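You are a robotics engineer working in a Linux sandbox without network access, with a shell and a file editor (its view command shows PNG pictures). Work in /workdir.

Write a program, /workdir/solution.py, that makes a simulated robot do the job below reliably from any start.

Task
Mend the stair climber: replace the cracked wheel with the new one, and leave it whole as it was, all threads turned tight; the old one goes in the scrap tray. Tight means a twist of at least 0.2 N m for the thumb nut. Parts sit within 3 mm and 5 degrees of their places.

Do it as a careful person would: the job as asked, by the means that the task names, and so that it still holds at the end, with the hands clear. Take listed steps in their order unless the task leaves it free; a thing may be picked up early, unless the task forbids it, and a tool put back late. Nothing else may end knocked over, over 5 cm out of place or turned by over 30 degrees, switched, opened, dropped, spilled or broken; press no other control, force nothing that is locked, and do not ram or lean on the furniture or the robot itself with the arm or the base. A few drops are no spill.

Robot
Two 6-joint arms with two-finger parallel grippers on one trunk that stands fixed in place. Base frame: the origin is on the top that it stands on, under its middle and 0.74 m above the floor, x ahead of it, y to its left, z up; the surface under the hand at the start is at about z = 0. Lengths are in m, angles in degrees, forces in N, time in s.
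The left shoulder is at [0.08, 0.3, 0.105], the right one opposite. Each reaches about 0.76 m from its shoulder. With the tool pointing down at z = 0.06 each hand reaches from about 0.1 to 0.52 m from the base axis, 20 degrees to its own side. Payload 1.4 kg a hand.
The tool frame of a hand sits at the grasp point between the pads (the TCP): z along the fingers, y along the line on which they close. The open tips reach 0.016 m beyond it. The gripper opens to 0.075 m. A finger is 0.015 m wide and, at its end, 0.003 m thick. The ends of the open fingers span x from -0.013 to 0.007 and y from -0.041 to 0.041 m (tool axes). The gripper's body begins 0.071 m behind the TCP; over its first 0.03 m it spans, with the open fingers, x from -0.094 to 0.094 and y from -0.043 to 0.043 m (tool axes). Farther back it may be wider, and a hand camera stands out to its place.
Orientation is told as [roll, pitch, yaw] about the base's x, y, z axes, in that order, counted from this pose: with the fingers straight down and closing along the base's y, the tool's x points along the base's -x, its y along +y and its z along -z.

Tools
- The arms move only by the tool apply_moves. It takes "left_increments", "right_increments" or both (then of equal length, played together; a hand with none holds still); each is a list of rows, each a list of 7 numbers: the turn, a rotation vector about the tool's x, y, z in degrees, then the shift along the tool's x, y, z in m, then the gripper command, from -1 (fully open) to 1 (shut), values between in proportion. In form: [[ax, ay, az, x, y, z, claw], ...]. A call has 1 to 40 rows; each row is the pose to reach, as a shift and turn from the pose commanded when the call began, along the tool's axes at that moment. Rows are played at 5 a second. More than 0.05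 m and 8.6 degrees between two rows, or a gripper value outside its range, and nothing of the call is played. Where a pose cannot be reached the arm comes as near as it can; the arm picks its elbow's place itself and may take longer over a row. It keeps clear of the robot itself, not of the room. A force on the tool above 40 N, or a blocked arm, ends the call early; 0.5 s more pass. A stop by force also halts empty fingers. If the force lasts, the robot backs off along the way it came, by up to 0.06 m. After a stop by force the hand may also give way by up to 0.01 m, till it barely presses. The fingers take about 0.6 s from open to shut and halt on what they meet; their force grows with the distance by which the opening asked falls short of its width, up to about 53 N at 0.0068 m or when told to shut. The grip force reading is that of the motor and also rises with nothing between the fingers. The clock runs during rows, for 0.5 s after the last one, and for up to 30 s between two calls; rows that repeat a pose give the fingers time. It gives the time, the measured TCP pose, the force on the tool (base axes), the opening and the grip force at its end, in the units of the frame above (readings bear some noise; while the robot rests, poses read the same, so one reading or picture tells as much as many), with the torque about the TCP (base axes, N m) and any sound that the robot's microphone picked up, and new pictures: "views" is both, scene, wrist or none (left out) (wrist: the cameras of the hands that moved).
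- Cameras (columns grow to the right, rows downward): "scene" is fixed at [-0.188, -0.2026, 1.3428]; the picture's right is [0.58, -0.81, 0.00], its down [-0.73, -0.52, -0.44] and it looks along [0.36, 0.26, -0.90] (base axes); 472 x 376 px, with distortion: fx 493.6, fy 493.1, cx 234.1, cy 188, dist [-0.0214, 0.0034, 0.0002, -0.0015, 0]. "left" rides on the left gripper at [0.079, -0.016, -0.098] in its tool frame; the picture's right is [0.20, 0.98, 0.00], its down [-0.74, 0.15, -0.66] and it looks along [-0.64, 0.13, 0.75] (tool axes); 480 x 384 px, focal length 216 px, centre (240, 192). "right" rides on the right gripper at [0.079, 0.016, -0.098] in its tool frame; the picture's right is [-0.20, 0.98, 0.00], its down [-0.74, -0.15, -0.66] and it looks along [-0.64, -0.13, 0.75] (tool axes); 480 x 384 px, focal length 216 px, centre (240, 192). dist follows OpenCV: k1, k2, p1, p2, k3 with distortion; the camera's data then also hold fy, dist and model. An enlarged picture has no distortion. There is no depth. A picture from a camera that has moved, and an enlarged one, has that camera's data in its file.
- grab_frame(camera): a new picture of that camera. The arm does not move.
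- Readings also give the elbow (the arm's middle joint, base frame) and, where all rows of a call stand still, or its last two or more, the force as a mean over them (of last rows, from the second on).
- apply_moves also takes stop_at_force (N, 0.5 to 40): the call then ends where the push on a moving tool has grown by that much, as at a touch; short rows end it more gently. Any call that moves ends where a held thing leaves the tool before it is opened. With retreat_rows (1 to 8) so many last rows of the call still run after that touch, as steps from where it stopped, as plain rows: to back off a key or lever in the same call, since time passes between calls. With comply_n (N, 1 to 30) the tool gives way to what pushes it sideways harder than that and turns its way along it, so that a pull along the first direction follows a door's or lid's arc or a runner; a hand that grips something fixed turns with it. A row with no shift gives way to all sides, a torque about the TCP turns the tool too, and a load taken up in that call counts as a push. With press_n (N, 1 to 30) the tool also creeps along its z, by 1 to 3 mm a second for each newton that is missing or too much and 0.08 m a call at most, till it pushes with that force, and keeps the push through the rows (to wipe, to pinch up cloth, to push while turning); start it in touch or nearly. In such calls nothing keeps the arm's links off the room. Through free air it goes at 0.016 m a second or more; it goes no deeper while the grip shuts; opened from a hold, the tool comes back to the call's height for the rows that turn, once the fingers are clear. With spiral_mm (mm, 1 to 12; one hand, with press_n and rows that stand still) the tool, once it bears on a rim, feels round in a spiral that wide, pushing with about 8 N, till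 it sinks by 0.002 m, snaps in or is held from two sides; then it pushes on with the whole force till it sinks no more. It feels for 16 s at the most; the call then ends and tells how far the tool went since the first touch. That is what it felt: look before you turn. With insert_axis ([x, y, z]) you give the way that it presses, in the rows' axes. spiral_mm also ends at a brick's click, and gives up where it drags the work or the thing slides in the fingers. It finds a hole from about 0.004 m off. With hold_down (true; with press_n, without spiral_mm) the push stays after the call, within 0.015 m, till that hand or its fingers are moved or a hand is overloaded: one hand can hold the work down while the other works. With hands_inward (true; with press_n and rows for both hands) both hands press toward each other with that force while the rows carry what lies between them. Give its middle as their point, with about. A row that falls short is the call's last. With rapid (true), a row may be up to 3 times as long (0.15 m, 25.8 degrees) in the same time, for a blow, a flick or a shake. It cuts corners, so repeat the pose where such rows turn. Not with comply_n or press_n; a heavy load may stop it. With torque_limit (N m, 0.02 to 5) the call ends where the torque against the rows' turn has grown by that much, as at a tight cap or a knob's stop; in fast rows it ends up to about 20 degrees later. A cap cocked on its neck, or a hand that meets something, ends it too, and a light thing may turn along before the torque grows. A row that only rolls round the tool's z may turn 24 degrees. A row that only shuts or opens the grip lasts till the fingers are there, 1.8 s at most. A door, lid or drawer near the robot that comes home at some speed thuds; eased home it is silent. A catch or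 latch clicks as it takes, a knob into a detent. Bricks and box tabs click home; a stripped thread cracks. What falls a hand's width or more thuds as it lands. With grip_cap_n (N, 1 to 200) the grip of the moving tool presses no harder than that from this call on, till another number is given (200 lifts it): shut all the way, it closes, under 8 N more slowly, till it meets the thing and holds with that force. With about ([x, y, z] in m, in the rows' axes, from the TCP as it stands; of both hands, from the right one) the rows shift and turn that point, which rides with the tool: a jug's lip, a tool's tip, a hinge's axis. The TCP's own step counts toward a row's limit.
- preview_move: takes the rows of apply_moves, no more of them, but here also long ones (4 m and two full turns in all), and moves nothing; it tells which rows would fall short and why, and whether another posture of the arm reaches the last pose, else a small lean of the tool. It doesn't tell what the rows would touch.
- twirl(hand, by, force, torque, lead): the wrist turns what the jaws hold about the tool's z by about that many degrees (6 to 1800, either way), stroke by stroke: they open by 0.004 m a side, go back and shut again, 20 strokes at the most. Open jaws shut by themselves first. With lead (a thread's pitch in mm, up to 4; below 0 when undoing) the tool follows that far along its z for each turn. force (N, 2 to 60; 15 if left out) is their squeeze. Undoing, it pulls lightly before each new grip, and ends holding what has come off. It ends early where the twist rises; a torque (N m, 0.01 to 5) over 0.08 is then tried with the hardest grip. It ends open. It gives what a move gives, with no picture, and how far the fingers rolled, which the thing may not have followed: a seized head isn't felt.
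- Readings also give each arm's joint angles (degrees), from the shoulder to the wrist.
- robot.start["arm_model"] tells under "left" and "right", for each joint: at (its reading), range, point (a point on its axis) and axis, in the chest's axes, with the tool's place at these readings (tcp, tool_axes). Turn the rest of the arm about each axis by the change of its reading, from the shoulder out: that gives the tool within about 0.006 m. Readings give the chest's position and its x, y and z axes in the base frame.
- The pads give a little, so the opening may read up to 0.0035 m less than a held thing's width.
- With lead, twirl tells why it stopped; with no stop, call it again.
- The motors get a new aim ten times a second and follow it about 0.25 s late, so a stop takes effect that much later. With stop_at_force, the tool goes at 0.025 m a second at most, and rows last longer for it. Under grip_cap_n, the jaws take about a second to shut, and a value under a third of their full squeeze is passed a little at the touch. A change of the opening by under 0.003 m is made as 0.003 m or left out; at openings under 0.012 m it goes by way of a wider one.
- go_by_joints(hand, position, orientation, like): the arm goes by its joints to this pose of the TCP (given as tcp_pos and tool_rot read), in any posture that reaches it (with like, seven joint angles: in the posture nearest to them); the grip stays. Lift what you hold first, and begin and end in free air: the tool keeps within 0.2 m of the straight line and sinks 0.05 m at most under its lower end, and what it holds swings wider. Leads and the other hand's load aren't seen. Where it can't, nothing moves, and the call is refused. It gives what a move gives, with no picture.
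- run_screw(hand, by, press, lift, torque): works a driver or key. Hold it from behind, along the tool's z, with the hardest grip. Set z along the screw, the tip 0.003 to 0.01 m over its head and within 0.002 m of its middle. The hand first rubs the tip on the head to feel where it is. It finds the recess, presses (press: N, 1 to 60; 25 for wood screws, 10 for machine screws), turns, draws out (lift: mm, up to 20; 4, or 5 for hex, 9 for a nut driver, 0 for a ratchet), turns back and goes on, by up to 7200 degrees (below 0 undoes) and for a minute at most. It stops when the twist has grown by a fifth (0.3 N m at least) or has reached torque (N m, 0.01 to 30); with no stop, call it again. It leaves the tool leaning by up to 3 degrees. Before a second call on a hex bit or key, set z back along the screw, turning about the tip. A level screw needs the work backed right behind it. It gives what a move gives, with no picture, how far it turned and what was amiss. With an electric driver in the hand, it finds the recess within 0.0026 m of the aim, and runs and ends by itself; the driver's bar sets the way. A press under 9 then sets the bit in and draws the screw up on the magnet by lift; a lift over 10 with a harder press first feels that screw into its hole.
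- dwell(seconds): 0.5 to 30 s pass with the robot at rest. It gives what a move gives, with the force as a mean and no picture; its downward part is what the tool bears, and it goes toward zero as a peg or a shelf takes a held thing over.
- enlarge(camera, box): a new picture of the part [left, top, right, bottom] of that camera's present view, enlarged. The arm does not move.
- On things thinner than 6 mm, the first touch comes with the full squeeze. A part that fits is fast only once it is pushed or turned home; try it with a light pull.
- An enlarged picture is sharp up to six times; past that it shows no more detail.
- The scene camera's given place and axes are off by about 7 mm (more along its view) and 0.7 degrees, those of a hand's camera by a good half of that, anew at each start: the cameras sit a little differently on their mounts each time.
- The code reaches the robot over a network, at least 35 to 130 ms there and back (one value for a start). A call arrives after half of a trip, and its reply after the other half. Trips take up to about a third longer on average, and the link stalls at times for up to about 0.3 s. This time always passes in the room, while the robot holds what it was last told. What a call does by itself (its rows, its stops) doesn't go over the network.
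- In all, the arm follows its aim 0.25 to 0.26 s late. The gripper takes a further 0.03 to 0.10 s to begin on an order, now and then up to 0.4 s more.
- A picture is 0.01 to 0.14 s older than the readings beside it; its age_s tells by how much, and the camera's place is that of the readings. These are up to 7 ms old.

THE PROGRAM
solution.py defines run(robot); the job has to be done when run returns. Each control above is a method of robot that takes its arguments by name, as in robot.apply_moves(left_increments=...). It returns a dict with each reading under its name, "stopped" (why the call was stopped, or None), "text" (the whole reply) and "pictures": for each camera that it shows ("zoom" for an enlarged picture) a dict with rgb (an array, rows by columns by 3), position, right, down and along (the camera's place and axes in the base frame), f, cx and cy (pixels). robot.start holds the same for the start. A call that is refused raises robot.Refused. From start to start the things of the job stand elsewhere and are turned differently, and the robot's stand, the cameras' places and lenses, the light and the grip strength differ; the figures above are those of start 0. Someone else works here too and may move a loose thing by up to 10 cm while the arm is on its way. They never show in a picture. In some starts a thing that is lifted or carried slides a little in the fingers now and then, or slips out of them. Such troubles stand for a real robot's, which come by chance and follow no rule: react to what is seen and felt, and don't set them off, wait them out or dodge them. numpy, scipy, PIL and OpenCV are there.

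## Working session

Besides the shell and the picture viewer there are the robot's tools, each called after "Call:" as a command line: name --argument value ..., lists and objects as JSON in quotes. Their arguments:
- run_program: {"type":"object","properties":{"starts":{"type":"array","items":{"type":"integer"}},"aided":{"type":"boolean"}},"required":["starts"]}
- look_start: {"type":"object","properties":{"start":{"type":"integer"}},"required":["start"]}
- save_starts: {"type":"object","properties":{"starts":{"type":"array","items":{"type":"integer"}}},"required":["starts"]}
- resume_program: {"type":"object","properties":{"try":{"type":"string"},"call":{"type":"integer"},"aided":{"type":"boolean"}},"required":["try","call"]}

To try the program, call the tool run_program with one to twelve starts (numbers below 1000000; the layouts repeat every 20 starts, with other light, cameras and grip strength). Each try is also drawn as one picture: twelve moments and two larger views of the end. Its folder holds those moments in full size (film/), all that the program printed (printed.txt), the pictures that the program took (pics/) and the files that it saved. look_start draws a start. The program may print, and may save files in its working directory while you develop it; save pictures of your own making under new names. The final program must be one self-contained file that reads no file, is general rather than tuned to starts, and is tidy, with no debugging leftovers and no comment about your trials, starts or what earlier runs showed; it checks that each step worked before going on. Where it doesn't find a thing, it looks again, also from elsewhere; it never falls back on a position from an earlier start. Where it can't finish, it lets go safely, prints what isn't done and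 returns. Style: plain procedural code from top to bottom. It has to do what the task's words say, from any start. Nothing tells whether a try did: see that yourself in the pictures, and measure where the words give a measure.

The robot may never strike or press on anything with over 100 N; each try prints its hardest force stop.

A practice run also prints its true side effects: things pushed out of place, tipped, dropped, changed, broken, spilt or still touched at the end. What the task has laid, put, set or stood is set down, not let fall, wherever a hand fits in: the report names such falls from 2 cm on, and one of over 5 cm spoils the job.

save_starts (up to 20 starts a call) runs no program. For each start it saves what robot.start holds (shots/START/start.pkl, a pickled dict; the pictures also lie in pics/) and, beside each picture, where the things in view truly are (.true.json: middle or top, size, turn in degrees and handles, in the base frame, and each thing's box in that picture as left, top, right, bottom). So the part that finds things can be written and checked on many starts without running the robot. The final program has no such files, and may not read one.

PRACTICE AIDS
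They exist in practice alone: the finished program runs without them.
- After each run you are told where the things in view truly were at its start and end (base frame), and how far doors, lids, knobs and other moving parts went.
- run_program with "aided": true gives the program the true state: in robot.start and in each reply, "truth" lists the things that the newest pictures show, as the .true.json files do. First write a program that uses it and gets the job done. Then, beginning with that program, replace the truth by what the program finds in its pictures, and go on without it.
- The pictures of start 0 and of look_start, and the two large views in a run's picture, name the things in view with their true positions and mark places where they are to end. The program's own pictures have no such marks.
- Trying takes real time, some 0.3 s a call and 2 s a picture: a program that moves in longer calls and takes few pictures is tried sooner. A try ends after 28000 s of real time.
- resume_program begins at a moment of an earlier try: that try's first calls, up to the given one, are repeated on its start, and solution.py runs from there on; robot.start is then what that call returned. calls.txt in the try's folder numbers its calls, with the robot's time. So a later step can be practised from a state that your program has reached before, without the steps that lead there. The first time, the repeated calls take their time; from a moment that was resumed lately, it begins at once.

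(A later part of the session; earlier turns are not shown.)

View /workdir/tmp/m.png

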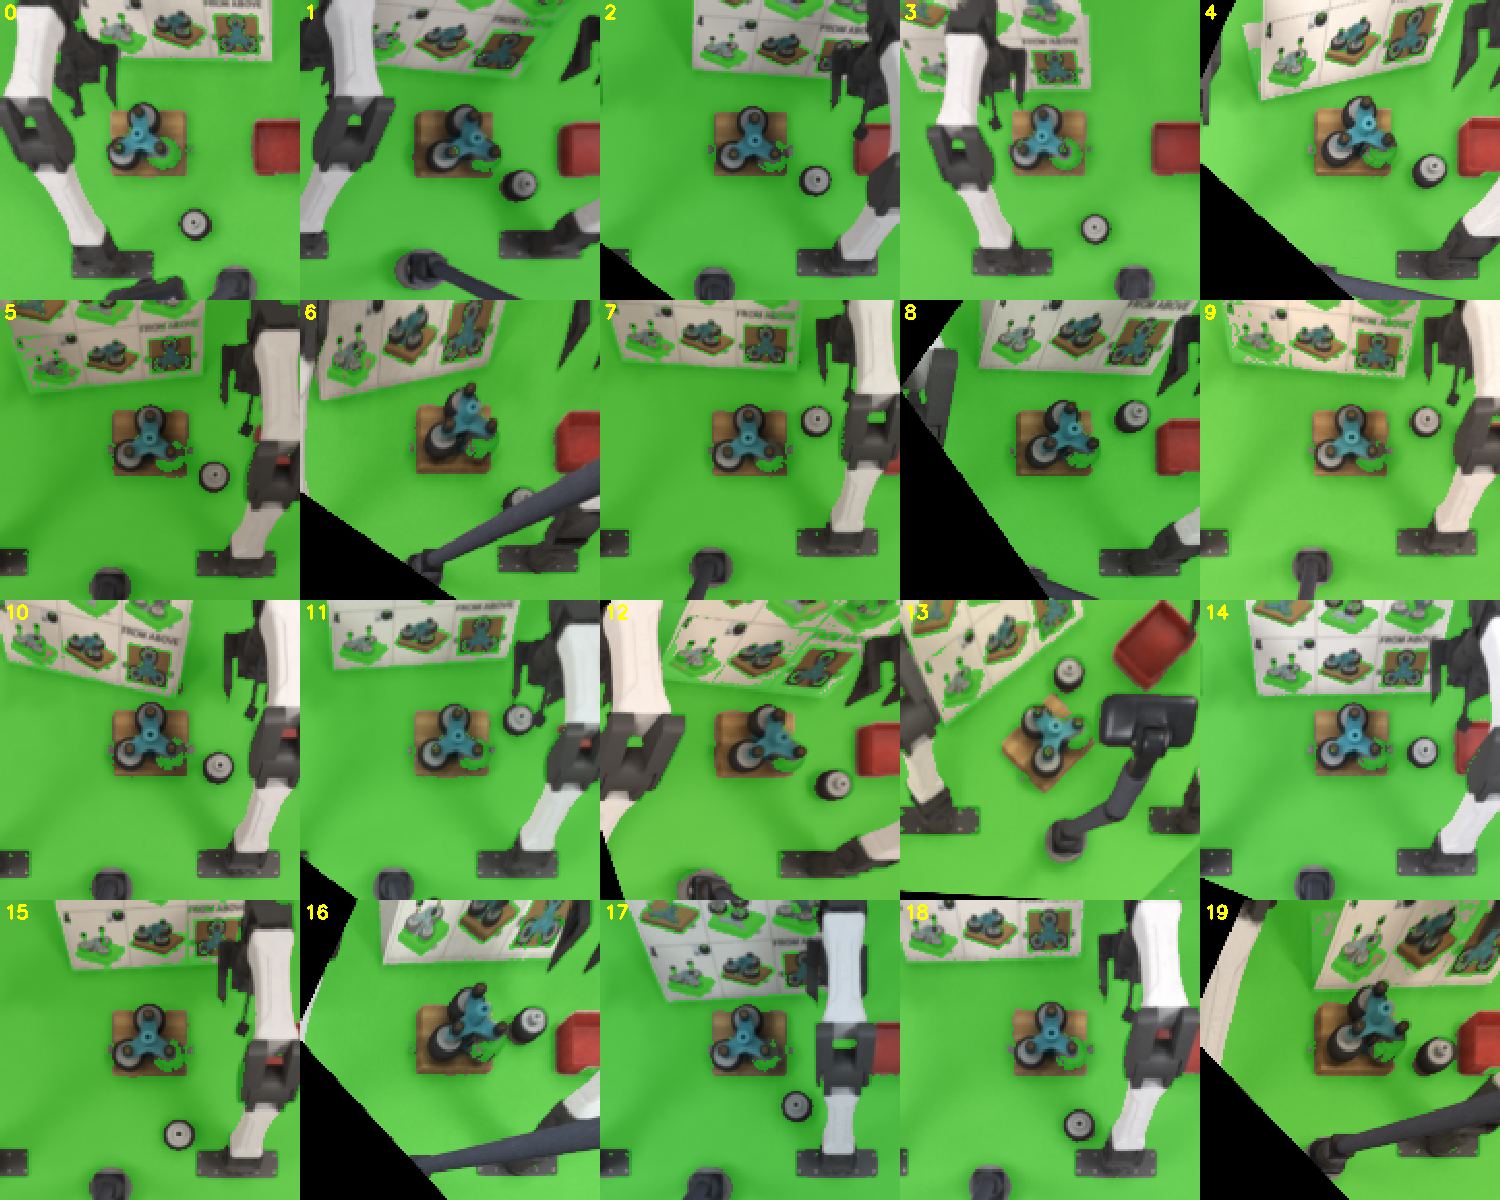

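```bash
cd /workdir && ls -la . src exp && wc -l src/* && cat build.sh && cat src/a_head.py src/b_shapes.py
```

```text
.:
total 116
drwxr-xr-x 10 agent agent  4096 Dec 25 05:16 .
drwxr-xr-x 22 root  root   4096 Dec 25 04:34 ..
drwxr-xr-x  2 agent agent  4096 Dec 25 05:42 __pycache__
-rw-r--r--  1 agent agent  2917 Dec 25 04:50 ba.py
-rw-r--r--  1 agent agent  1895 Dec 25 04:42 base.py
-rwxr-xr-x  1 agent agent   343 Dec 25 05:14 build.sh
drwxr-xr-x  2 agent agent  4096 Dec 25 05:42 exp
-rw-r--r--  1 agent agent  1252 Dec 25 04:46 kin.py
-rw-r--r--  1 agent agent   384 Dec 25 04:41 mont.py
-rw-r--r--  1 agent agent  1495 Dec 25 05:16 off.py
drwxr-xr-x  2 agent agent  4096 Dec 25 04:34 pics
-rw-r--r--  1 agent agent   745 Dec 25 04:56 plot.py
drwxr-xr-x 21 agent agent  4096 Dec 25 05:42 runs
-rw-r--r--  1 agent agent   435 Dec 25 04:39 sheet.py
drwxr-xr-x 22 agent agent  4096 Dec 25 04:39 shots
-rw-r--r--  1 agent agent 40227 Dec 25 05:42 solution.py
drwxr-xr-x  2 agent agent  4096 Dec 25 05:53 src
drwxr-xr-x  3 agent agent  4096 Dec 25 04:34 start0
-rw-r--r--  1 agent agent  1467 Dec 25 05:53 t.py
drwxr-xr-x  2 agent agent  4096 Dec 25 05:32 tmp

exp:
total 32
drwxr-xr-x  2 agent agent 4096 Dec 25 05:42 .
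drwxr-xr-x 10 agent agent 4096 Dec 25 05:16 ..
-rw-r--r--  1 agent agent  832 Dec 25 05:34 common.py
-rw-r--r--  1 agent agent 1187 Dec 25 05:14 e1.py
-rw-r--r--  1 agent agent 1974 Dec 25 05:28 e2.py
-rw-r--r--  1 agent agent 3627 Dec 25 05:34 e3.py
-rw-r--r--  1 agent agent 1923 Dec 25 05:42 e4.py
-rw-r--r--  1 agent agent 1315 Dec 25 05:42 nutlib.py

src:
total 84
drwxr-xr-x  2 agent agent  4096 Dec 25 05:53 .
drwxr-xr-x 10 agent agent  4096 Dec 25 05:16 ..
-rw-r--r--  1 agent agent  3845 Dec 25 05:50 a_head.py
-rw-r--r--  1 agent agent  7678 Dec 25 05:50 b_shapes.py
-rw-r--r--  1 agent agent 12785 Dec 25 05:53 c_vision.py
-rw-r--r--  1 agent agent  7702 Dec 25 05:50 d_arm.py
-rw-r--r--  1 agent agent  6451 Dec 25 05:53 e_sense.py
-rw-r--r--  1 agent agent  7499 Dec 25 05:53 f_bench.py
-rw-r--r--  1 agent agent  7987 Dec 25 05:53 g_handle.py
-rw-r--r--  1 agent agent  3942 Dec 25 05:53 h_nuts.py
-rw-r--r--  1 agent agent  2824 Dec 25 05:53 i_job.py
-rw-r--r--  1 agent agent  5592 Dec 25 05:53 z_dev.py
  122 src/a_head.py
  169 src/b_shapes.py
  260 src/c_vision.py
  169 src/d_arm.py
  138 src/e_sense.py
  142 src/f_bench.py
  198 src/g_handle.py
   80 src/h_nuts.py
   55 src/i_job.py
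  102 src/z_dev.py
 1435 total
#!/bin/bash
# usage: build.sh [experiment.py]  (dev build)
cd /workdir
python3 - "$@" <<'P'
import sys,glob
parts=sorted(glob.glob('src/[a-y]_*.py'))
if sys.argv[1:]!=['final']: parts+=['src/z_dev.py']+sys.argv[1:]
open('solution.py','w').write('\n\n'.join(open(p).read().rstrip('\n')+'\n' for p in parts))
P
python3 -m py_compile solution.py
"""Mend the stair climber: change its cracked wheel and close it up again.

Poses are 4 x 4 matrices. The arm's readings are off by millimetres and degrees, so the hand's
camera measures each part by fitting its outline, and the arm is steered by those measurements.
"""
import cv2
import numpy as np
from scipy.ndimage import distance_transform_edt, map_coordinates
from scipy.spatial.transform import Rotation

# The climber (m). Its frame lies on the bench under its middle, x toward the front axle.
# A part's frame lies in the middle of its foot.
AXLE_CIRCLE = 0.054
WHEEL_SEAT, PLATE_SEAT, NUT_SEAT, STUD_TOP = 0.025, 0.066, 0.071, 0.080
THREAD_PITCH, THREAD_LENGTH = 0.001, 0.006

# The edges that the cameras see.
BOARD = {"back": -0.065, "front": 0.085, "side": 0.085, "top": 0.018, "foot": 0.0}
STAR = {"corner": 0.0232, "side": 0.014, "end": 0.0138, "top": 0.0044, "foot": 0.0009,
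        "hole": 0.0057, "boss": 0.027, "lower": 0.0185}
WHEEL = {"rim": 0.0281, "rim height": 0.0303, "bore": 0.0053, "hub": 0.040}
NUT = {"ring": 0.00545, "ring height": 0.015, "radius": 0.0125, "lobe": 0.0005, "top": 0.0137, "foot": 0.0003}
TRAY = {"length": 0.16, "width": 0.12, "rim": 0.035, "floor": 0.004}

# For each kind of part: its size, its width where it is gripped, and the TCP's height over its foot.
KINDS = {"nut": {"radius": 0.014, "height": 0.015, "width": 0.0245, "grip": 0.019},
         "plate": {"radius": 0.068, "height": 0.027, "width": 0.029, "grip": 0.025},
         "wheel": {"radius": 0.038, "height": 0.040, "width": 0.023, "grip": 0.0475}}

# The hand and the arm.
TIP = 0.016  # the fingertips reach this far beyond the TCP
FULL_OPENING, FINGER_ROOM = 0.075, 0.018
JOINTS = [0, 1, 3, 4, 5, 6]  # of the seven joint readings, the ones that exist
LAG = np.array([0.4, 0.9, 0.8, 0.65, 0.6, 0.55])  # degrees by which friction holds each joint back
DOWN = np.diag([-1.0, 1.0, -1.0])
UP = np.array([0.0, 0.0, 1.0])

# Picture channels; each outline names the one that is higher inside it than outside.
LIGHT, DARK, TEAL, WOOD, WARM, RED = range(6)


class Trouble(Exception):
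    """A step can't be finished."""


class Slipped(Exception):
    """The held part has left the fingers."""


# ---------------------------------------------------------------- geometry

def pose(position=(0, 0, 0), rotation=None):
    T = np.eye(4)
    T[:3, 3] = position
    if rotation is not None:
        T[:3, :3] = rotation
    return T


def turn(vector):
    """Rotation matrix of a rotation vector in radians."""
    return cv2.Rodrigues(np.asarray(vector, float))[0]


def turn_vector(rotation):
    return Rotation.from_matrix(rotation).as_rotvec()


def level(position, yaw=0.0):
    return pose(position, turn(UP * np.radians(yaw)))


def toward(yaw):
    return np.array([np.cos(np.radians(yaw)), np.sin(np.radians(yaw)), 0.0])


def hand_down(position, yaw):
    return level(position, yaw) @ pose(rotation=DOWN)


def raised(T, height):
    return pose((0, 0, height)) @ T


def inverse(T):
    return pose(-T[:3, :3].T @ T[:3, 3], T[:3, :3].T)


def carry(T, points):
    return np.asarray(points) @ T[:3, :3].T + T[:3, 3]


def difference(A, B):
    """Shift and turn, in base axes, that take pose B to pose A."""
    return np.r_[A[:3, 3] - B[:3, 3], turn_vector(A[:3, :3] @ B[:3, :3].T)]


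def nudged(T, step):
    return pose(T[:3, 3] + step[:3], turn(step[3:]) @ T[:3, :3])


def spun(T, angle):
    return nudged(T, np.r_[0, 0, 0, UP * np.radians(angle)])


def heading(T):
    return np.degrees(np.arctan2(-T[0, 1], T[1, 1]))


def lean(T):
    return np.degrees(np.arccos(min(1.0, abs(T[2, 2]))))


def wrapped(angle, period=360.0):
    return (angle + period / 2) % period - period / 2


def distance(a, b):
    return float(np.hypot(a[0] - b[0], a[1] - b[1]))


AXLES = [toward(120 * k) * AXLE_CIRCLE for k in range(3)]
# ---------------------------------------------------------------- outlines of the parts
# An outline is an array with a row for each point: place, tangent, outward normal, channel.
# Solids are upright cylinders: x, y, radius, foot, top.

def circle(centre, radius, channel, count):
    angle = (np.arange(count) + 0.5) * 2 * np.pi / count
    out = np.c_[np.cos(angle), np.sin(angle), np.zeros(count)]
    return np.c_[centre + radius * out, np.cross(UP, out), out, np.full(count, channel)]


def segment(a, b, channel, count, out=None):
    a, b = np.asarray(a, float), np.asarray(b, float)
    along = (b - a) / np.linalg.norm(b - a)
    out = np.cross(along, UP) if out is None else out
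    share = (np.arange(count)[:, None] + 0.5) / count
    return np.c_[a + share * (b - a), np.tile(np.r_[along, out, channel], (count, 1))]


def placed(outline, T):
    R = T[:3, :3].T
    return np.c_[carry(T, outline[:, :3]), outline[:, 3:6] @ R, outline[:, 6:9] @ R, outline[:, 9]]


def with_walls(outline, eye, foot):
    """Where a wall faces the eye, the silhouette runs along its foot."""
    facing = ((eye - outline[:, :3]) * outline[:, 6:9]).sum(1) > 0
    outline = outline.copy()
    outline[facing, 2] = foot
    return outline


def in_sight(outline, eye, solids):
    """The points of an outline that no solid hides from the eye."""
    if not len(solids):
        return outline
    solids = np.asarray(solids)
    points, rays = outline[:, None, :3], (eye - outline[:, :3])[:, None]
    enter = np.clip((solids[:, 3] - points[..., 2]) / rays[..., 2], 0, 1)
    leave = np.clip((solids[:, 4] - points[..., 2]) / rays[..., 2], 0, 1)
    offset = solids[:, :2] - points[..., :2]
    share = (offset * rays[..., :2]).sum(-1) / ((rays[..., :2] ** 2).sum(-1) + 1e-12)
    gap = np.linalg.norm(offset - np.clip(share, enter, leave)[..., None] * rays[..., :2], axis=-1)
    hidden = (gap < solids[:, 2]) & (solids[:, 4] > points[..., 2] + 0.0015)
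    return outline[~hidden.any(1)]


def solids_of(kind, T):
    x, y, foot = T[:3, 3]
    if kind == "nut":
        return [[x, y, 0.0137, foot, foot + 0.015]]
    if kind == "wheel":
        return [[x, y, 0.039, foot + 0.003, foot + 0.028], [x, y, 0.013, foot, foot + 0.040]]
    arms = [[*carry(T, axle * t)[:2], 0.0235 - 0.009 * t, foot, foot + 0.005]
            for axle in AXLES for t in np.linspace(0.15, 1, 6)]
    return arms + [[x, y, 0.016, foot, foot + 0.027]]


def star_outline(top):
    corner, side = toward(-60) * STAR["corner"] + UP * top, np.array([AXLE_CIRCLE, -STAR["side"], top])
    mirror = np.array([1, -1, 1])
    end = circle(AXLES[0] + UP * top, STAR["end"], TEAL, 24)
    arm = np.vstack([segment(corner, side, TEAL, 12), end[end[:, 6] > 0.2],
                     segment(side * mirror, corner * mirror, TEAL, 12)])
    return np.vstack([placed(arm, level((0, 0, 0), 120 * k)) for k in range(3)])


def plate_outline(eye):
    rim = in_sight(with_walls(star_outline(STAR["top"]), eye, STAR["foot"]), eye, [[0, 0, 0.016, 0, STAR["boss"]]])
    return np.vstack([rim, circle(UP * STAR["boss"], STAR["hole"], DARK, 20)])


def rim_outline(eye):
    return in_sight(circle(UP * WHEEL["rim height"], WHEEL["rim"], LIGHT, 48), eye, [[0, 0, 0.013, 0, WHEEL["hub"]]])


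def wheel_outline(eye):
    return np.vstack([rim_outline(eye), circle(UP * WHEEL["hub"], WHEEL["bore"], DARK, 16)])


def ring_outline(eye):
    return circle(UP * NUT["ring height"], NUT["ring"], WARM, 24)


def nut_outline(eye):
    """The brass ring and the silhouette of the twelve lobes."""
    lobes = circle(UP * NUT["top"], 1.0, DARK, 96)
    angle = np.arctan2(lobes[:, 1], lobes[:, 0])[:, None]
    along, out = lobes[:, 3:6].copy(), lobes[:, 6:9].copy()
    slope = -12 * NUT["lobe"] * np.sin(12 * angle) / NUT["radius"]
    lobes[:, :2] *= NUT["radius"] + NUT["lobe"] * np.cos(12 * angle)
    lobes[:, 3:9] = np.c_[along + slope * out, out - slope * along]
    facing = out[:, :2] @ eye[:2] - NUT["radius"]
    lobes[facing > 0, 2] = NUT["foot"]
    return np.vstack([ring_outline(eye), lobes[abs(facing) > 0.45 * np.hypot(*eye[:2])]])


def tray_outline(eye):
    x, y = TRAY["length"] / 2, TRAY["width"] / 2
    corners = np.array([(-x, -y, TRAY["rim"]), (x, -y, TRAY["rim"]), (x, y, TRAY["rim"]), (-x, y, TRAY["rim"])])
    return with_walls(np.vstack([segment(corners[k - 1], corners[k], RED, 24)[2:-2] for k in range(4)]), eye, 0.0)


LOOSE_OUTLINES = {"nut": nut_outline, "wheel": wheel_outline, "plate": plate_outline}
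MOUNTED_OUTLINES = {"nut": ring_outline, "wheel": rim_outline, "plate": plate_outline}


def mounted(job):
    return [part for part in job["parts"] if part["place"] == "climber"]


def climber_solids(job, but=None):
    studs = [[*axle[:2], 0.005, 0.02, STUD_TOP] for axle in AXLES]
    return studs + [solid for part in mounted(job) if part is not but for solid in solids_of(part["kind"], part["seat"])]


def climber_outline(eye, job):
    """The outline of the board and of the parts that sit in their seats now."""
    corners = [(BOARD[end], side * BOARD["side"], BOARD["top"])
               for end, side in (("back", -1), ("front", -1), ("front", 1), ("back", 1))]
    base = with_walls(np.vstack([segment(corners[k - 1], corners[k], WOOD, 20) for k in range(4)]), eye, BOARD["foot"])
    if job["plate"]["place"] != "climber":
        star = with_walls(star_outline(STAR["top"]), eye, STAR["foot"])
        base = np.vstack([base, placed(star, pose(UP * STAR["lower"]))])
    pieces = [in_sight(base, eye, climber_solids(job))]
    for part in mounted(job):
        if part["seated"]:
            own = MOUNTED_OUTLINES[part["kind"]](carry(inverse(part["seat"]), eye))
            pieces.append(in_sight(placed(own, part["seat"]), eye, climber_solids(job, but=part)))
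    return np.vstack(pieces)


def finger_outline(opening):
    """The silhouette of the fingertips, in the tool's frame."""
    parts = []
    for side in (1, -1):
        def at(x, thick, z):
            return np.array([x, side * (opening / 2 + thick), z])
        outward = np.array([0.0, side, 0.0])
        parts += [segment(at(0.0057, 0.0031, 0.0143), at(0.0057, 0.0072, -0.008), DARK, 14, outward),
                  segment(at(0.0057, 0.0088, -0.0135), at(0.0057, 0.0135, -0.025), DARK, 8, outward),
                  segment(at(0.0057, 0.0012, 0.0167), at(0.0057, 0.0023, 0.0167), DARK, 5, UP),
                  segment(at(0.0045, 0, 0.016), at(-0.0042, 0, 0.016), DARK, 8, -outward)]
    return np.vstack(parts)


def finger_hulls(opening):
    """Convex pieces that make up the fingers and their rail, in the tool's frame."""
    sections = [(0.017, -0.006, 0.003), (-0.010, -0.025, 0.008), (-0.054, -0.05, 0.026), (-0.08, -0.09, 0.03)]
    hulls = []
    for side in (1, -1):
        slices = [[(x, side * (opening / 2 + t), z) for x in (0.006, back) for t in (0, thick)]
                  for z, back, thick in sections]
        hulls += [np.array(a + b) for a, b in zip(slices, slices[1:])]
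    hulls.append(np.array([(x, y, z) for x in (-0.09, -0.004) for y in (-0.06, 0.06) for z in (-0.058, -0.09)]))
    return hulls




def hull_of(solid):
    x, y, radius, foot, top = solid
    return np.vstack([circle(np.array([x, y, z]), radius * 1.04, 0, 12)[:, :3] for z in (foot, top)])


def hand_points(opening):
    """Points over the underside of the fingers, the gripper's body and the camera, in the tool's frame."""
    fingers = [hull[:4] + share * (hull[4:] - hull[:4]) for hull in finger_hulls(opening)[:-1] for share in (0, 0.5)]
    body = [(x, y, -0.058 if x < 0 else -0.071) for x in np.linspace(-0.094, 0.094, 9) for y in (-0.05, -0.02, 0.02, 0.05)]
    return np.vstack(fingers + [body])
```

```bash
cd /workdir && cat src/c_vision.py src/d_arm.py
```

```text
# ---------------------------------------------------------------- pictures

def make_view(picture, camera=None):
    """A picture with its channels; camera is its pose, if not the one that it came with."""
    rgb = cv2.GaussianBlur(np.asarray(picture["rgb"], np.float32), (0, 0), 0.8)
    r, g, b = rgb.transpose(2, 0, 1)
    light = (r + g + b) / 3
    return {"rgb": rgb, "channels": np.stack([light, -light, (g + b) / 2 - r, r - b, r, r - g]),
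            "camera": camera_pose(picture) if camera is None else camera,
            "f": picture["f"], "centre": np.array([picture["cx"], picture["cy"]]) - 0.5,
            "k1": picture["dist"][0] if "dist" in picture else 0.0,
            "open": np.ones(light.shape, np.uint8)}


def camera_pose(picture):
    axes = np.array([picture["right"], picture["down"], picture["along"]], float).T
    return pose(picture["position"], Rotation.from_matrix(axes).as_matrix())


def project(view, points):
    local = (np.asarray(points) - view["camera"][:3, 3]) @ view["camera"][:3, :3]
    flat = local[..., :2] / np.maximum(local[..., 2:], 1e-3)
    if view["k1"]:
        flat = flat * (1 + view["k1"] * np.minimum((flat ** 2).sum(-1, keepdims=True), 1.0))
    return view["centre"] + view["f"] * flat


def covered(view, hulls, margin):
    """The view without what these convex bodies hide."""
    mask = view["open"].copy()
    for hull in hulls:
        corners = cv2.convexHull(np.clip(project(view, hull), -5000, 5000).astype(np.int32))
        cv2.fillConvexPoly(mask, corners, 0)
        cv2.polylines(mask, [corners], True, 0, max(1, int(2 * margin * view["f"] / 0.12)))
    return dict(view, open=mask)


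def is_open(view, pixels):
    height, width = view["open"].shape
    u, v = np.round(pixels).astype(int).T
    inside = (u > 3) & (u < width - 4) & (v > 3) & (v < height - 4)
    return inside & (view["open"][np.clip(v, 0, height - 1), np.clip(u, 0, width - 1)] > 0)


def trace(view, shape, T):
    """The shape's outline as the view shows it: points, pixels, normals in the picture, channels."""
    outline = placed(shape(carry(inverse(T), view["camera"][:3, 3])), T)
    outline = outline[is_open(view, project(view, outline[:, :3]))]
    points = outline[:, :3]
    pixels = project(view, points)
    along = project(view, points + 1e-4 * outline[:, 3:6]) - pixels
    normals = np.c_[along[:, 1], -along[:, 0]] / (np.linalg.norm(along, axis=1, keepdims=True) + 1e-12)
    outward = project(view, points + 1e-4 * outline[:, 6:9]) - pixels
    return points, pixels, normals * np.sign((outward * normals).sum(1, keepdims=True)), outline[:, 9]


def edge_offsets(view, pixels, normals, channels, reach):
    """How far along each normal the picture's edge lies, and whether there is one."""
    steps = np.arange(-reach - 2, reach + 3)
    sideways = np.array([-1.5, 0, 1.5])[:, None] * normals[:, None, None, ::-1] * [1, -1]
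    grid = pixels[:, None, None] + steps[:, None, None] * normals[:, None, None] + sideways
    layer = np.broadcast_to(channels[:, None, None], grid.shape[:3])
    profile = map_coordinates(view["channels"], [layer, grid[..., 1], grid[..., 0]], order=1, mode="nearest").mean(2)
    fall = (profile[:, :-2] - profile[:, 2:]) / 2
    best = 1 + np.argmax(fall[:, 1:-1] * np.exp(-0.5 * (steps[2:-2] / reach) ** 2), axis=1)
    before, peak, after = (fall[np.arange(len(best)), best + k] for k in (-1, 0, 1))
    offset = steps[1:-1][best] + 0.5 * (before - after) / np.minimum(before - 2 * peak + after, -1e-6)
    return offset, (peak > 2.5) & (peak >= before) & (peak >= after)


def slide_to_edges(view, shape, T, span):
    """Shifts the pose across the view, by up to span (m), to where the outline meets most edges."""
    _, pixels, normals, channels = trace(view, shape, T)
    if len(pixels) < 10:
        return T
    depth = (T[:3, 3] - view["camera"][:3, 3]) @ view["camera"][:3, 2]
    scale = view["f"] / depth
    step = max(1.5, span * scale / 16)
    soft = np.stack([cv2.GaussianBlur(c, (0, 0), 0.6 * step) for c in view["channels"]])
    line = np.arange(-16, 17) * step
    line = line[abs(line) <= span * scale + 0.01]
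    shifts = np.stack(np.meshgrid(line, line), -1).reshape(-1, 2)
    height, width = view["open"].shape

    def level_at(offset):
        at = np.round(pixels + offset * normals + shifts[:, None]).astype(int)
        return soft[channels.astype(int), np.clip(at[..., 1], 0, height - 1), np.clip(at[..., 0], 0, width - 1)]

    best = shifts[np.argmax(np.tanh((level_at(-step) - level_at(step)) / 20).mean(1))]
    return pose(view["camera"][:3, :2] @ best / scale) @ T


def fit_pose(views, shape, guess, spread, span=0.0):
    """Fits a shape's pose to the edges in the views.

    spread is how far the guess may be off: three lengths (m) and three angles (degrees), in the
    shape's axes. Returns the pose, the share of the outline that lies on edges, and the fit's
    information matrix.
    """
    axes = np.kron(np.eye(2), guess[:3, :3])
    prior = axes @ np.diag(1 / np.r_[spread[:3], np.radians(spread[3:])] ** 2) @ axes.T
    T = slide_to_edges(views[0], shape, guess, span) if span else guess
    widths = [0.01, 0.007, 0.005, 0.0035, 0.0025, 0.0016, 0.001, 0.0007, 0.0005, 0.0005]
    for width in [w for w in widths if w <= max(0.0035, 0.6 * max(spread[:3]))]:
        rows, offsets, scales, total = [], [], [], 0
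        for view in views:
            points, pixels, normals, channels = trace(view, shape, T)
            total += len(points)
            if not len(points):
                continue
            camera = view["camera"]
            depth = (points - camera[:3, 3]) @ camera[:3, 2]
            reach = max(2, int(round(width * view["f"] / np.median(depth))))
            offset, found = edge_offsets(view, pixels, normals, channels, reach)
            inward = -(normals * (pixels - view["centre"])).sum(1) / view["f"]
            slope = np.c_[normals, inward] @ camera[:3, :3].T * (view["f"] / depth)[:, None]
            rows.append(np.c_[slope, np.cross(points - T[:3, 3], slope)][found])
            offsets.append(offset[found])
            scales.append(np.full(found.sum(), reach / 4))
        if sum(map(len, offsets)) < 8:
            return guess, 0.0, np.zeros((6, 6))
        rows, offsets, scales = np.vstack(rows), np.concatenate(offsets), np.concatenate(scales)
        step = np.zeros(6)
        for _ in range(4):
            weight = 1 / (scales ** 2 + (offsets - rows @ step) ** 2) / 4
            weight *= abs(offsets - rows @ step) < 4 * scales
            information = rows.T @ (rows * weight[:, None])
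            step = np.linalg.solve(information + prior, rows.T @ (weight * offsets) + prior @ difference(guess, T))
        T = nudged(T, step)
    return T, float((abs(offsets - rows @ step) < 2 * scales).sum() / total), information


def best_fit(view, shape, guess, spread, span, enough):
    """Fits from the guess and, till the support is enough, from guesses around it: pose, support."""
    axes = np.kron(np.eye(2), guess[:3, :3])
    size = np.r_[spread[:3], np.radians(spread[3:])]
    changes = [np.zeros(6)] + [sign * np.eye(6)[k] for k in (2, 3, 4, 5) for sign in (1, -1)]
    best = (guess, 0.0)
    for change in changes:
        T, support, _ = fit_pose([view], shape, nudged(guess, axes @ (0.7 * change * size)), spread, span)
        if support > best[1]:
            best = (T, support)
        if support > enough:
            break
    return best


# ---------------------------------------------------------------- finding things on the bench

def ground_grid(centre, half, pitch):
    line = np.arange(-half, half + pitch / 2, pitch)
    return np.stack(np.meshgrid(centre[0] + line, centre[1] + line, indexing="ij"), -1)


def from_above(view, grid, height):
    """The picture laid onto a level plane, and where on it the picture shows something."""
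    points = np.concatenate([grid, np.full(grid.shape[:2] + (1,), height)], -1)
    pixels = np.clip(project(view, points), -1e4, 1e4).astype(np.float32)
    rgb = cv2.remap(view["rgb"], pixels[..., 0], pixels[..., 1], cv2.INTER_LINEAR)
    shown = cv2.remap(view["open"], pixels[..., 0], pixels[..., 1], cv2.INTER_NEAREST) > 0
    ahead = (points - view["camera"][:3, 3]) @ view["camera"][:3, 2] > 0.02
    return rgb, shown & ahead


def colour_at(view, points):
    pixels = project(view, points)
    return np.stack([map_coordinates(view["rgb"][..., k], pixels.T[::-1], order=1, mode="nearest")
                     for k in range(3)], -1)


def tealness(rgb):
    return ((rgb[..., 1] + rgb[..., 2]) / 2 - rgb[..., 0]) / (rgb.mean(-1) + 15)


def redness(rgb):
    return (rgb[..., 0] - rgb[..., 1] - np.abs(rgb[..., 1] - rgb[..., 2])) / (rgb[..., 0] + 20)


def peaks(score, grid, gap, least):
    """The best places of a score map, best first: (score, xy, cell)."""
    score, found = score.copy(), []
    while len(found) < 8 and score.max() > least:
        cell = np.unravel_index(np.argmax(score), score.shape)
        found.append((float(score[cell]), grid[cell], cell))
        score[np.linalg.norm(grid - grid[cell], axis=-1) < gap] = -np.inf
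    return found


def find_stars(view, centre, half, foot):
    """Where a star plate with its foot at this height may lie: (score, pose)."""
    pitch = 0.002
    grid = ground_grid(centre, half, pitch)
    rgb, shown = from_above(view, grid, foot + 0.005)
    teal = (np.clip((tealness(rgb) - 0.15) / 0.2, 0, 1) * shown).astype(np.float32)
    scores, yaws = [], np.arange(-60, 60, 4)
    for yaw in yaws:
        corners = carry(level((0, 0, 0), yaw), star_outline(0)[:, :3])[:, 1::-1]
        inside = cv2.fillPoly(np.zeros((85, 85), np.float32), [np.round(corners / pitch + 42).astype(np.int32)], 1)
        around = cv2.dilate(inside, np.ones((11, 11))) - inside
        scores.append(cv2.filter2D(teal, -1, inside / inside.sum() - around / around.sum(),
                                   borderType=cv2.BORDER_CONSTANT))
    best = np.argmax(scores, axis=0)
    return [(score, level((*xy, foot), yaws[best[cell]]))
            for score, xy, cell in peaks(np.max(scores, axis=0), grid, 0.06, 0.4)]


def find_rings(view, centre, half, height, inner, outer, channel, least):
    """Where a light round patch lies within a darker ring: (score, xy)."""
    pitch = (outer - inner) / 4
    grid = ground_grid(centre, half, pitch)
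    rgb, shown = from_above(view, grid, height)
    value = np.log(10 + (rgb[..., 0] if channel == WARM else rgb.mean(-1)))
    contrasts = []
    for angle in np.arange(16) * np.pi / 8:
        shifts = [-np.round(np.array([np.cos(angle), np.sin(angle)]) * r / pitch).astype(int) for r in (inner, outer)]
        both = np.roll(shown, shifts[0], (0, 1)) & np.roll(shown, shifts[1], (0, 1))
        contrasts.append(both * np.clip(np.roll(value, shifts[0], (0, 1)) - np.roll(value, shifts[1], (0, 1)), -1, 0.9))
    score = np.sort(contrasts, axis=0)[2:10].mean(0)
    return [(s, xy) for s, xy, _ in peaks(score, grid, 2 * outer, least)]


def find_wheels(view, centre, half):
    return [(s, level((*xy, 0))) for s, xy in find_rings(view, centre, half, 0.03, 0.024, 0.032, LIGHT, 0.4)]


def find_parts(view, kind, centre, half):
    """Where a part of this kind may lie on the bench, best first."""
    if kind == "plate":
        return [T for _, T in find_stars(view, centre, half, 0.0)]
    if kind == "wheel":
        return [T for _, T in find_wheels(view, centre, half)]
    return [level((*xy, 0)) for _, xy in find_rings(view, centre, half, 0.015, 0.0044, 0.009, WARM, 0.3)]


def bare_bench(view, grid):
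    """Where the view shows the bench's own colour, and where it shows anything at all."""
    rgb, shown = from_above(view, grid, 0.0)
    light = rgb.mean(-1) + 1
    hue = rgb / light[..., None]
    warm = shown & (hue[..., 0] - hue[..., 2] > 0.08) & (redness(rgb) < 0.1)
    if warm.sum() < 20:
        return np.zeros_like(shown), shown
    like = np.linalg.norm(hue - np.median(hue[warm], axis=0), axis=-1) < 0.085
    return shown & like & (light > 0.45 * np.median(light[warm])), shown


def find_tray(view, centre, half):
    """The middle of the red that the view shows at the height of the tray's rim, and its area."""
    pitch = 0.003
    grid = ground_grid(centre, half, pitch)
    rgb, shown = from_above(view, grid, 0.025)
    red = cv2.morphologyEx(((redness(rgb) > 0.3) & shown).astype(np.uint8), cv2.MORPH_OPEN, np.ones((3, 3)))
    count, labels, stats, _ = cv2.connectedComponentsWithStats(red)
    if count < 2:
        return None, 0.0
    cells = grid[labels == 1 + np.argmax(stats[1:, cv2.CC_STAT_AREA])]
    middle, (width, length), angle = cv2.minAreaRect(cells.astype(np.float32))
    return level((*middle, 0), angle + (90 if length > width else 0)), len(cells) * pitch ** 2


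# ---------------------------------------------------------------- moving an arm
# An arm keeps q (its joint readings), aim (the joints last commanded) and offset (what has to be
# added to q to get where the tool truly is).

def make_arm(robot, side):
    model, chest = robot.start["arm_model"][side], np.array(robot.start["chest position"])
    axes = np.array(model["axis"], float)[JOINTS]
    arm = {"robot": robot, "side": side, "at": np.array(model["at"], float)[JOINTS],
           "range": np.array(model["range"], float)[JOINTS], "points": np.array(model["point"])[JOINTS] + chest,
           "axes": axes / np.linalg.norm(axes, axis=1, keepdims=True),
           "tool_at": pose(model["tcp"] + chest, Rotation.from_matrix(np.transpose(model["tool_axes"])).as_matrix()),
           "offset": np.zeros(6), "claw": -1.0, "held": None, "grasp": None, "calibrated": False}
    read(arm, robot.start)
    picture = robot.start["pictures"][side]
    arm["mount"] = inverse(forward(arm, arm["q"])[0]) @ camera_pose(picture)
    arm["lens"] = make_view(picture, np.eye(4))
    arm["aim"], arm["rest"] = arm["q"], arm["q"]
    return arm


def forward(arm, q):
    """The tool's pose at these joint angles, and how it changes with each degree of them."""
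    T, points, axes = np.eye(4), [], []
    for point, axis, angle in zip(arm["points"], arm["axes"], np.radians(q - arm["at"])):
        points.append(carry(T, point))
        axes.append(T[:3, :3] @ axis)
        rotation = turn(axis * angle)
        T = T @ pose(point - rotation @ point, rotation)
    T = T @ arm["tool_at"]
    return T, np.radians(np.c_[np.cross(axes, T[:3, 3] - points), axes]).T


def bearing(arm, position):
    """The direction in which the arm stretches to get there."""
    return np.degrees(np.arctan2(position[1] - arm["points"][0, 1], position[0] - arm["points"][0, 0]))


def solve(arm, T, seed=None):
    """The joint angles for a pose, or None."""
    q = np.r_[bearing(arm, T[:3, 3]), arm["at"][1:]] if seed is None else seed
    for _ in range(25):
        reached, slopes = forward(arm, q)
        miss = difference(T, reached)
        if np.abs(miss).max() < 1e-6:
            return q
        step = np.linalg.solve(slopes.T @ slopes + 1e-10 * np.eye(6), slopes.T @ miss)
        q = q + step * min(1.0, 30 / np.abs(step).max())
    return None


def room(arm, q):
    """Degrees left to the nearest end of a joint."""
    return -np.inf if q is None else min((q - arm["range"][:, 0]).min(), (arm["range"][:, 1] - q).min())


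def joints_for(arm, T, seed=None):
    """The readings at which the tool truly has this pose, or None."""
    q = solve(arm, T, seed)
    return None if q is None else q - arm["offset"]


def leaning(arm, T, angle):
    """The pose with the fingers leant away from the shoulder."""
    return nudged(T, np.r_[0, 0, 0, np.radians(angle) * toward(bearing(arm, T[:3, 3]) - 90)])


def eased(arm, T, seed=None):
    """The joints for a pose, leaning the hand as little as its wrist requires."""
    for angle in np.arange(0, 46, 1.5):
        q = joints_for(arm, leaning(arm, T, angle), seed)
        if room(arm, q) > 2:
            return q
    raise Trouble("a place is out of the arm's reach")


def tool(arm):
    return forward(arm, arm["q"] + arm["offset"])[0]


def read(arm, reply):
    side = arm["side"]
    rotation = Rotation.from_euler("xyz", reply[side + "_tool_rot"], degrees=True).as_matrix() @ DOWN
    coarse = np.array(reply[side + "_joint angles"], float)[JOINTS]
    fine = solve(arm, pose(reply[side + "_tcp_pos"], rotation), coarse)
    arm["q"] = coarse if fine is None else fine
    arm["opening"] = reply[side + "_width"]
    arm["reply"] = reply


def command(arm, aims, opening=None, **options):
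    """Sets the fingers, if told to, and plays these joint aims. Returns why the move was stopped, if it was."""
    if opening is not None:
        arm["claw"] = float(np.clip(1 - 2 * opening / FULL_OPENING, -1, 1))
        aims = [arm["aim"]] + list(aims)
    longest_turn = 24 if options.get("rapid") else 7.5
    rows, poses = [arm["aim"]], [forward(arm, arm["aim"])[0]]
    for aim in aims:
        step = difference(forward(arm, aim)[0], poses[-1])
        count = int(max(np.linalg.norm(step[:3]) / 0.04, np.degrees(np.linalg.norm(step[3:])) / longest_turn)) + 1
        rows += list(np.linspace(rows[-1], aim, count + 1)[1:])
        poses += [forward(arm, q)[0] for q in rows[-count:]]
    for first in range(0, len(rows) - 1, 40):
        steps = [inverse(poses[first]) @ T for T in poses[first + 1:first + 41]]
        increments = [np.r_[np.degrees(turn_vector(T[:3, :3])), T[:3, 3], arm["claw"]].round(6).tolist() for T in steps]
        reply = arm["robot"].apply_moves(**{arm["side"] + "_increments": increments}, **options)
        read(arm, reply)
        arm["aim"] = arm["q"] if reply["stopped"] else rows[first + len(steps)]
        if arm["held"] and arm["opening"] < KINDS[arm["held"]["kind"]]["width"] - 0.008:
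            raise Slipped
        if reply["stopped"]:
            return reply["stopped"]
    return None


def follow(arm, path, free=True, **options):
    """Leads the joints along a path, each aim ahead of it by what friction holds back.

    In free air, what a moving joint misses at the end shows how far its aim is off.
    """
    steps = np.diff([arm["q"]] + list(path), axis=0)
    moving = np.abs(steps).sum(0) > 0.12
    aims = list(path + LAG * np.sign(steps) * moving)
    stopped = command(arm, aims + aims[-1:] * 2, **options)
    if free and not stopped:
        arm["aim"] = arm["aim"] + (np.abs(steps[-3:].sum(0)) > 0.4) * np.clip(arm["q"] - path[-1], -3, 3)
    return stopped


def line(arm, start, end, pace):
    """The joints along a straight way between two poses, rolling the way that the wrist allows."""
    first, last = (bearing(arm, T[:3, 3]) + wrapped(heading(T) - bearing(arm, T[:3, 3])) for T in (start, end))
    step = difference(spun(end, first - last), start)
    count = int(max(np.linalg.norm(step[:3]) / pace, np.hypot(last - first, np.degrees(np.linalg.norm(step[3:]))) / 7)) + 1
    path = [None]
    for share in np.arange(1, count + 1) / count:
        path.append(eased(arm, spun(nudged(start, share * step), share * (last - first)), path[-1]))
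    return path[1:]


def move(arm, T, pace=0.02, **options):
    return follow(arm, line(arm, tool(arm), T, pace), **options)


def settle(arm, T, tolerance=0.0006, tries=4):
    """Brings the tool to a pose in free air, from above, with all play taken up for a descent."""
    goal = eased(arm, T)
    slopes = forward(arm, goal)[1]
    sinking = np.linalg.solve(slopes, [0, 0, -0.012, 0, 0, 0])
    sinking = np.where(np.abs(sinking) > 0.25, np.sign(sinking) * np.maximum(np.abs(sinking), 0.9), 0.0)
    for _ in range(tries):
        sideways = (sinking == 0) * (np.abs(goal - arm["q"]) > 0.06)
        back = goal - sinking - 0.9 * sideways
        back = np.clip(back, arm["range"][:, 0] + 1, arm["range"][:, 1] - 1)
        away = np.sign(back - arm["q"]) * (back != goal)
        ramp = [back + share * (goal - back) + LAG * np.sign(goal - back) for share in (0.25, 0.5, 0.75, 1, 1, 1, 1)]
        command(arm, [back + LAG * away] * 3 + ramp)
        arm["aim"] = arm["aim"] + (back != goal) * np.clip(arm["q"] - goal, -3, 3)
        miss = slopes @ (arm["q"] - goal)
        if np.linalg.norm(miss[:2]) < tolerance and np.linalg.norm(np.r_[miss[2], 0.1 * miss[3:]]) < 2.5 * tolerance:
            break


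def grip(arm, opening, **options):
    command(arm, [], opening, **options)


def relax(arm):
    """Takes the push off whatever the tool bears on."""
    command(arm, [(arm["aim"] + arm["q"]) / 2, arm["q"], arm["q"]])
```

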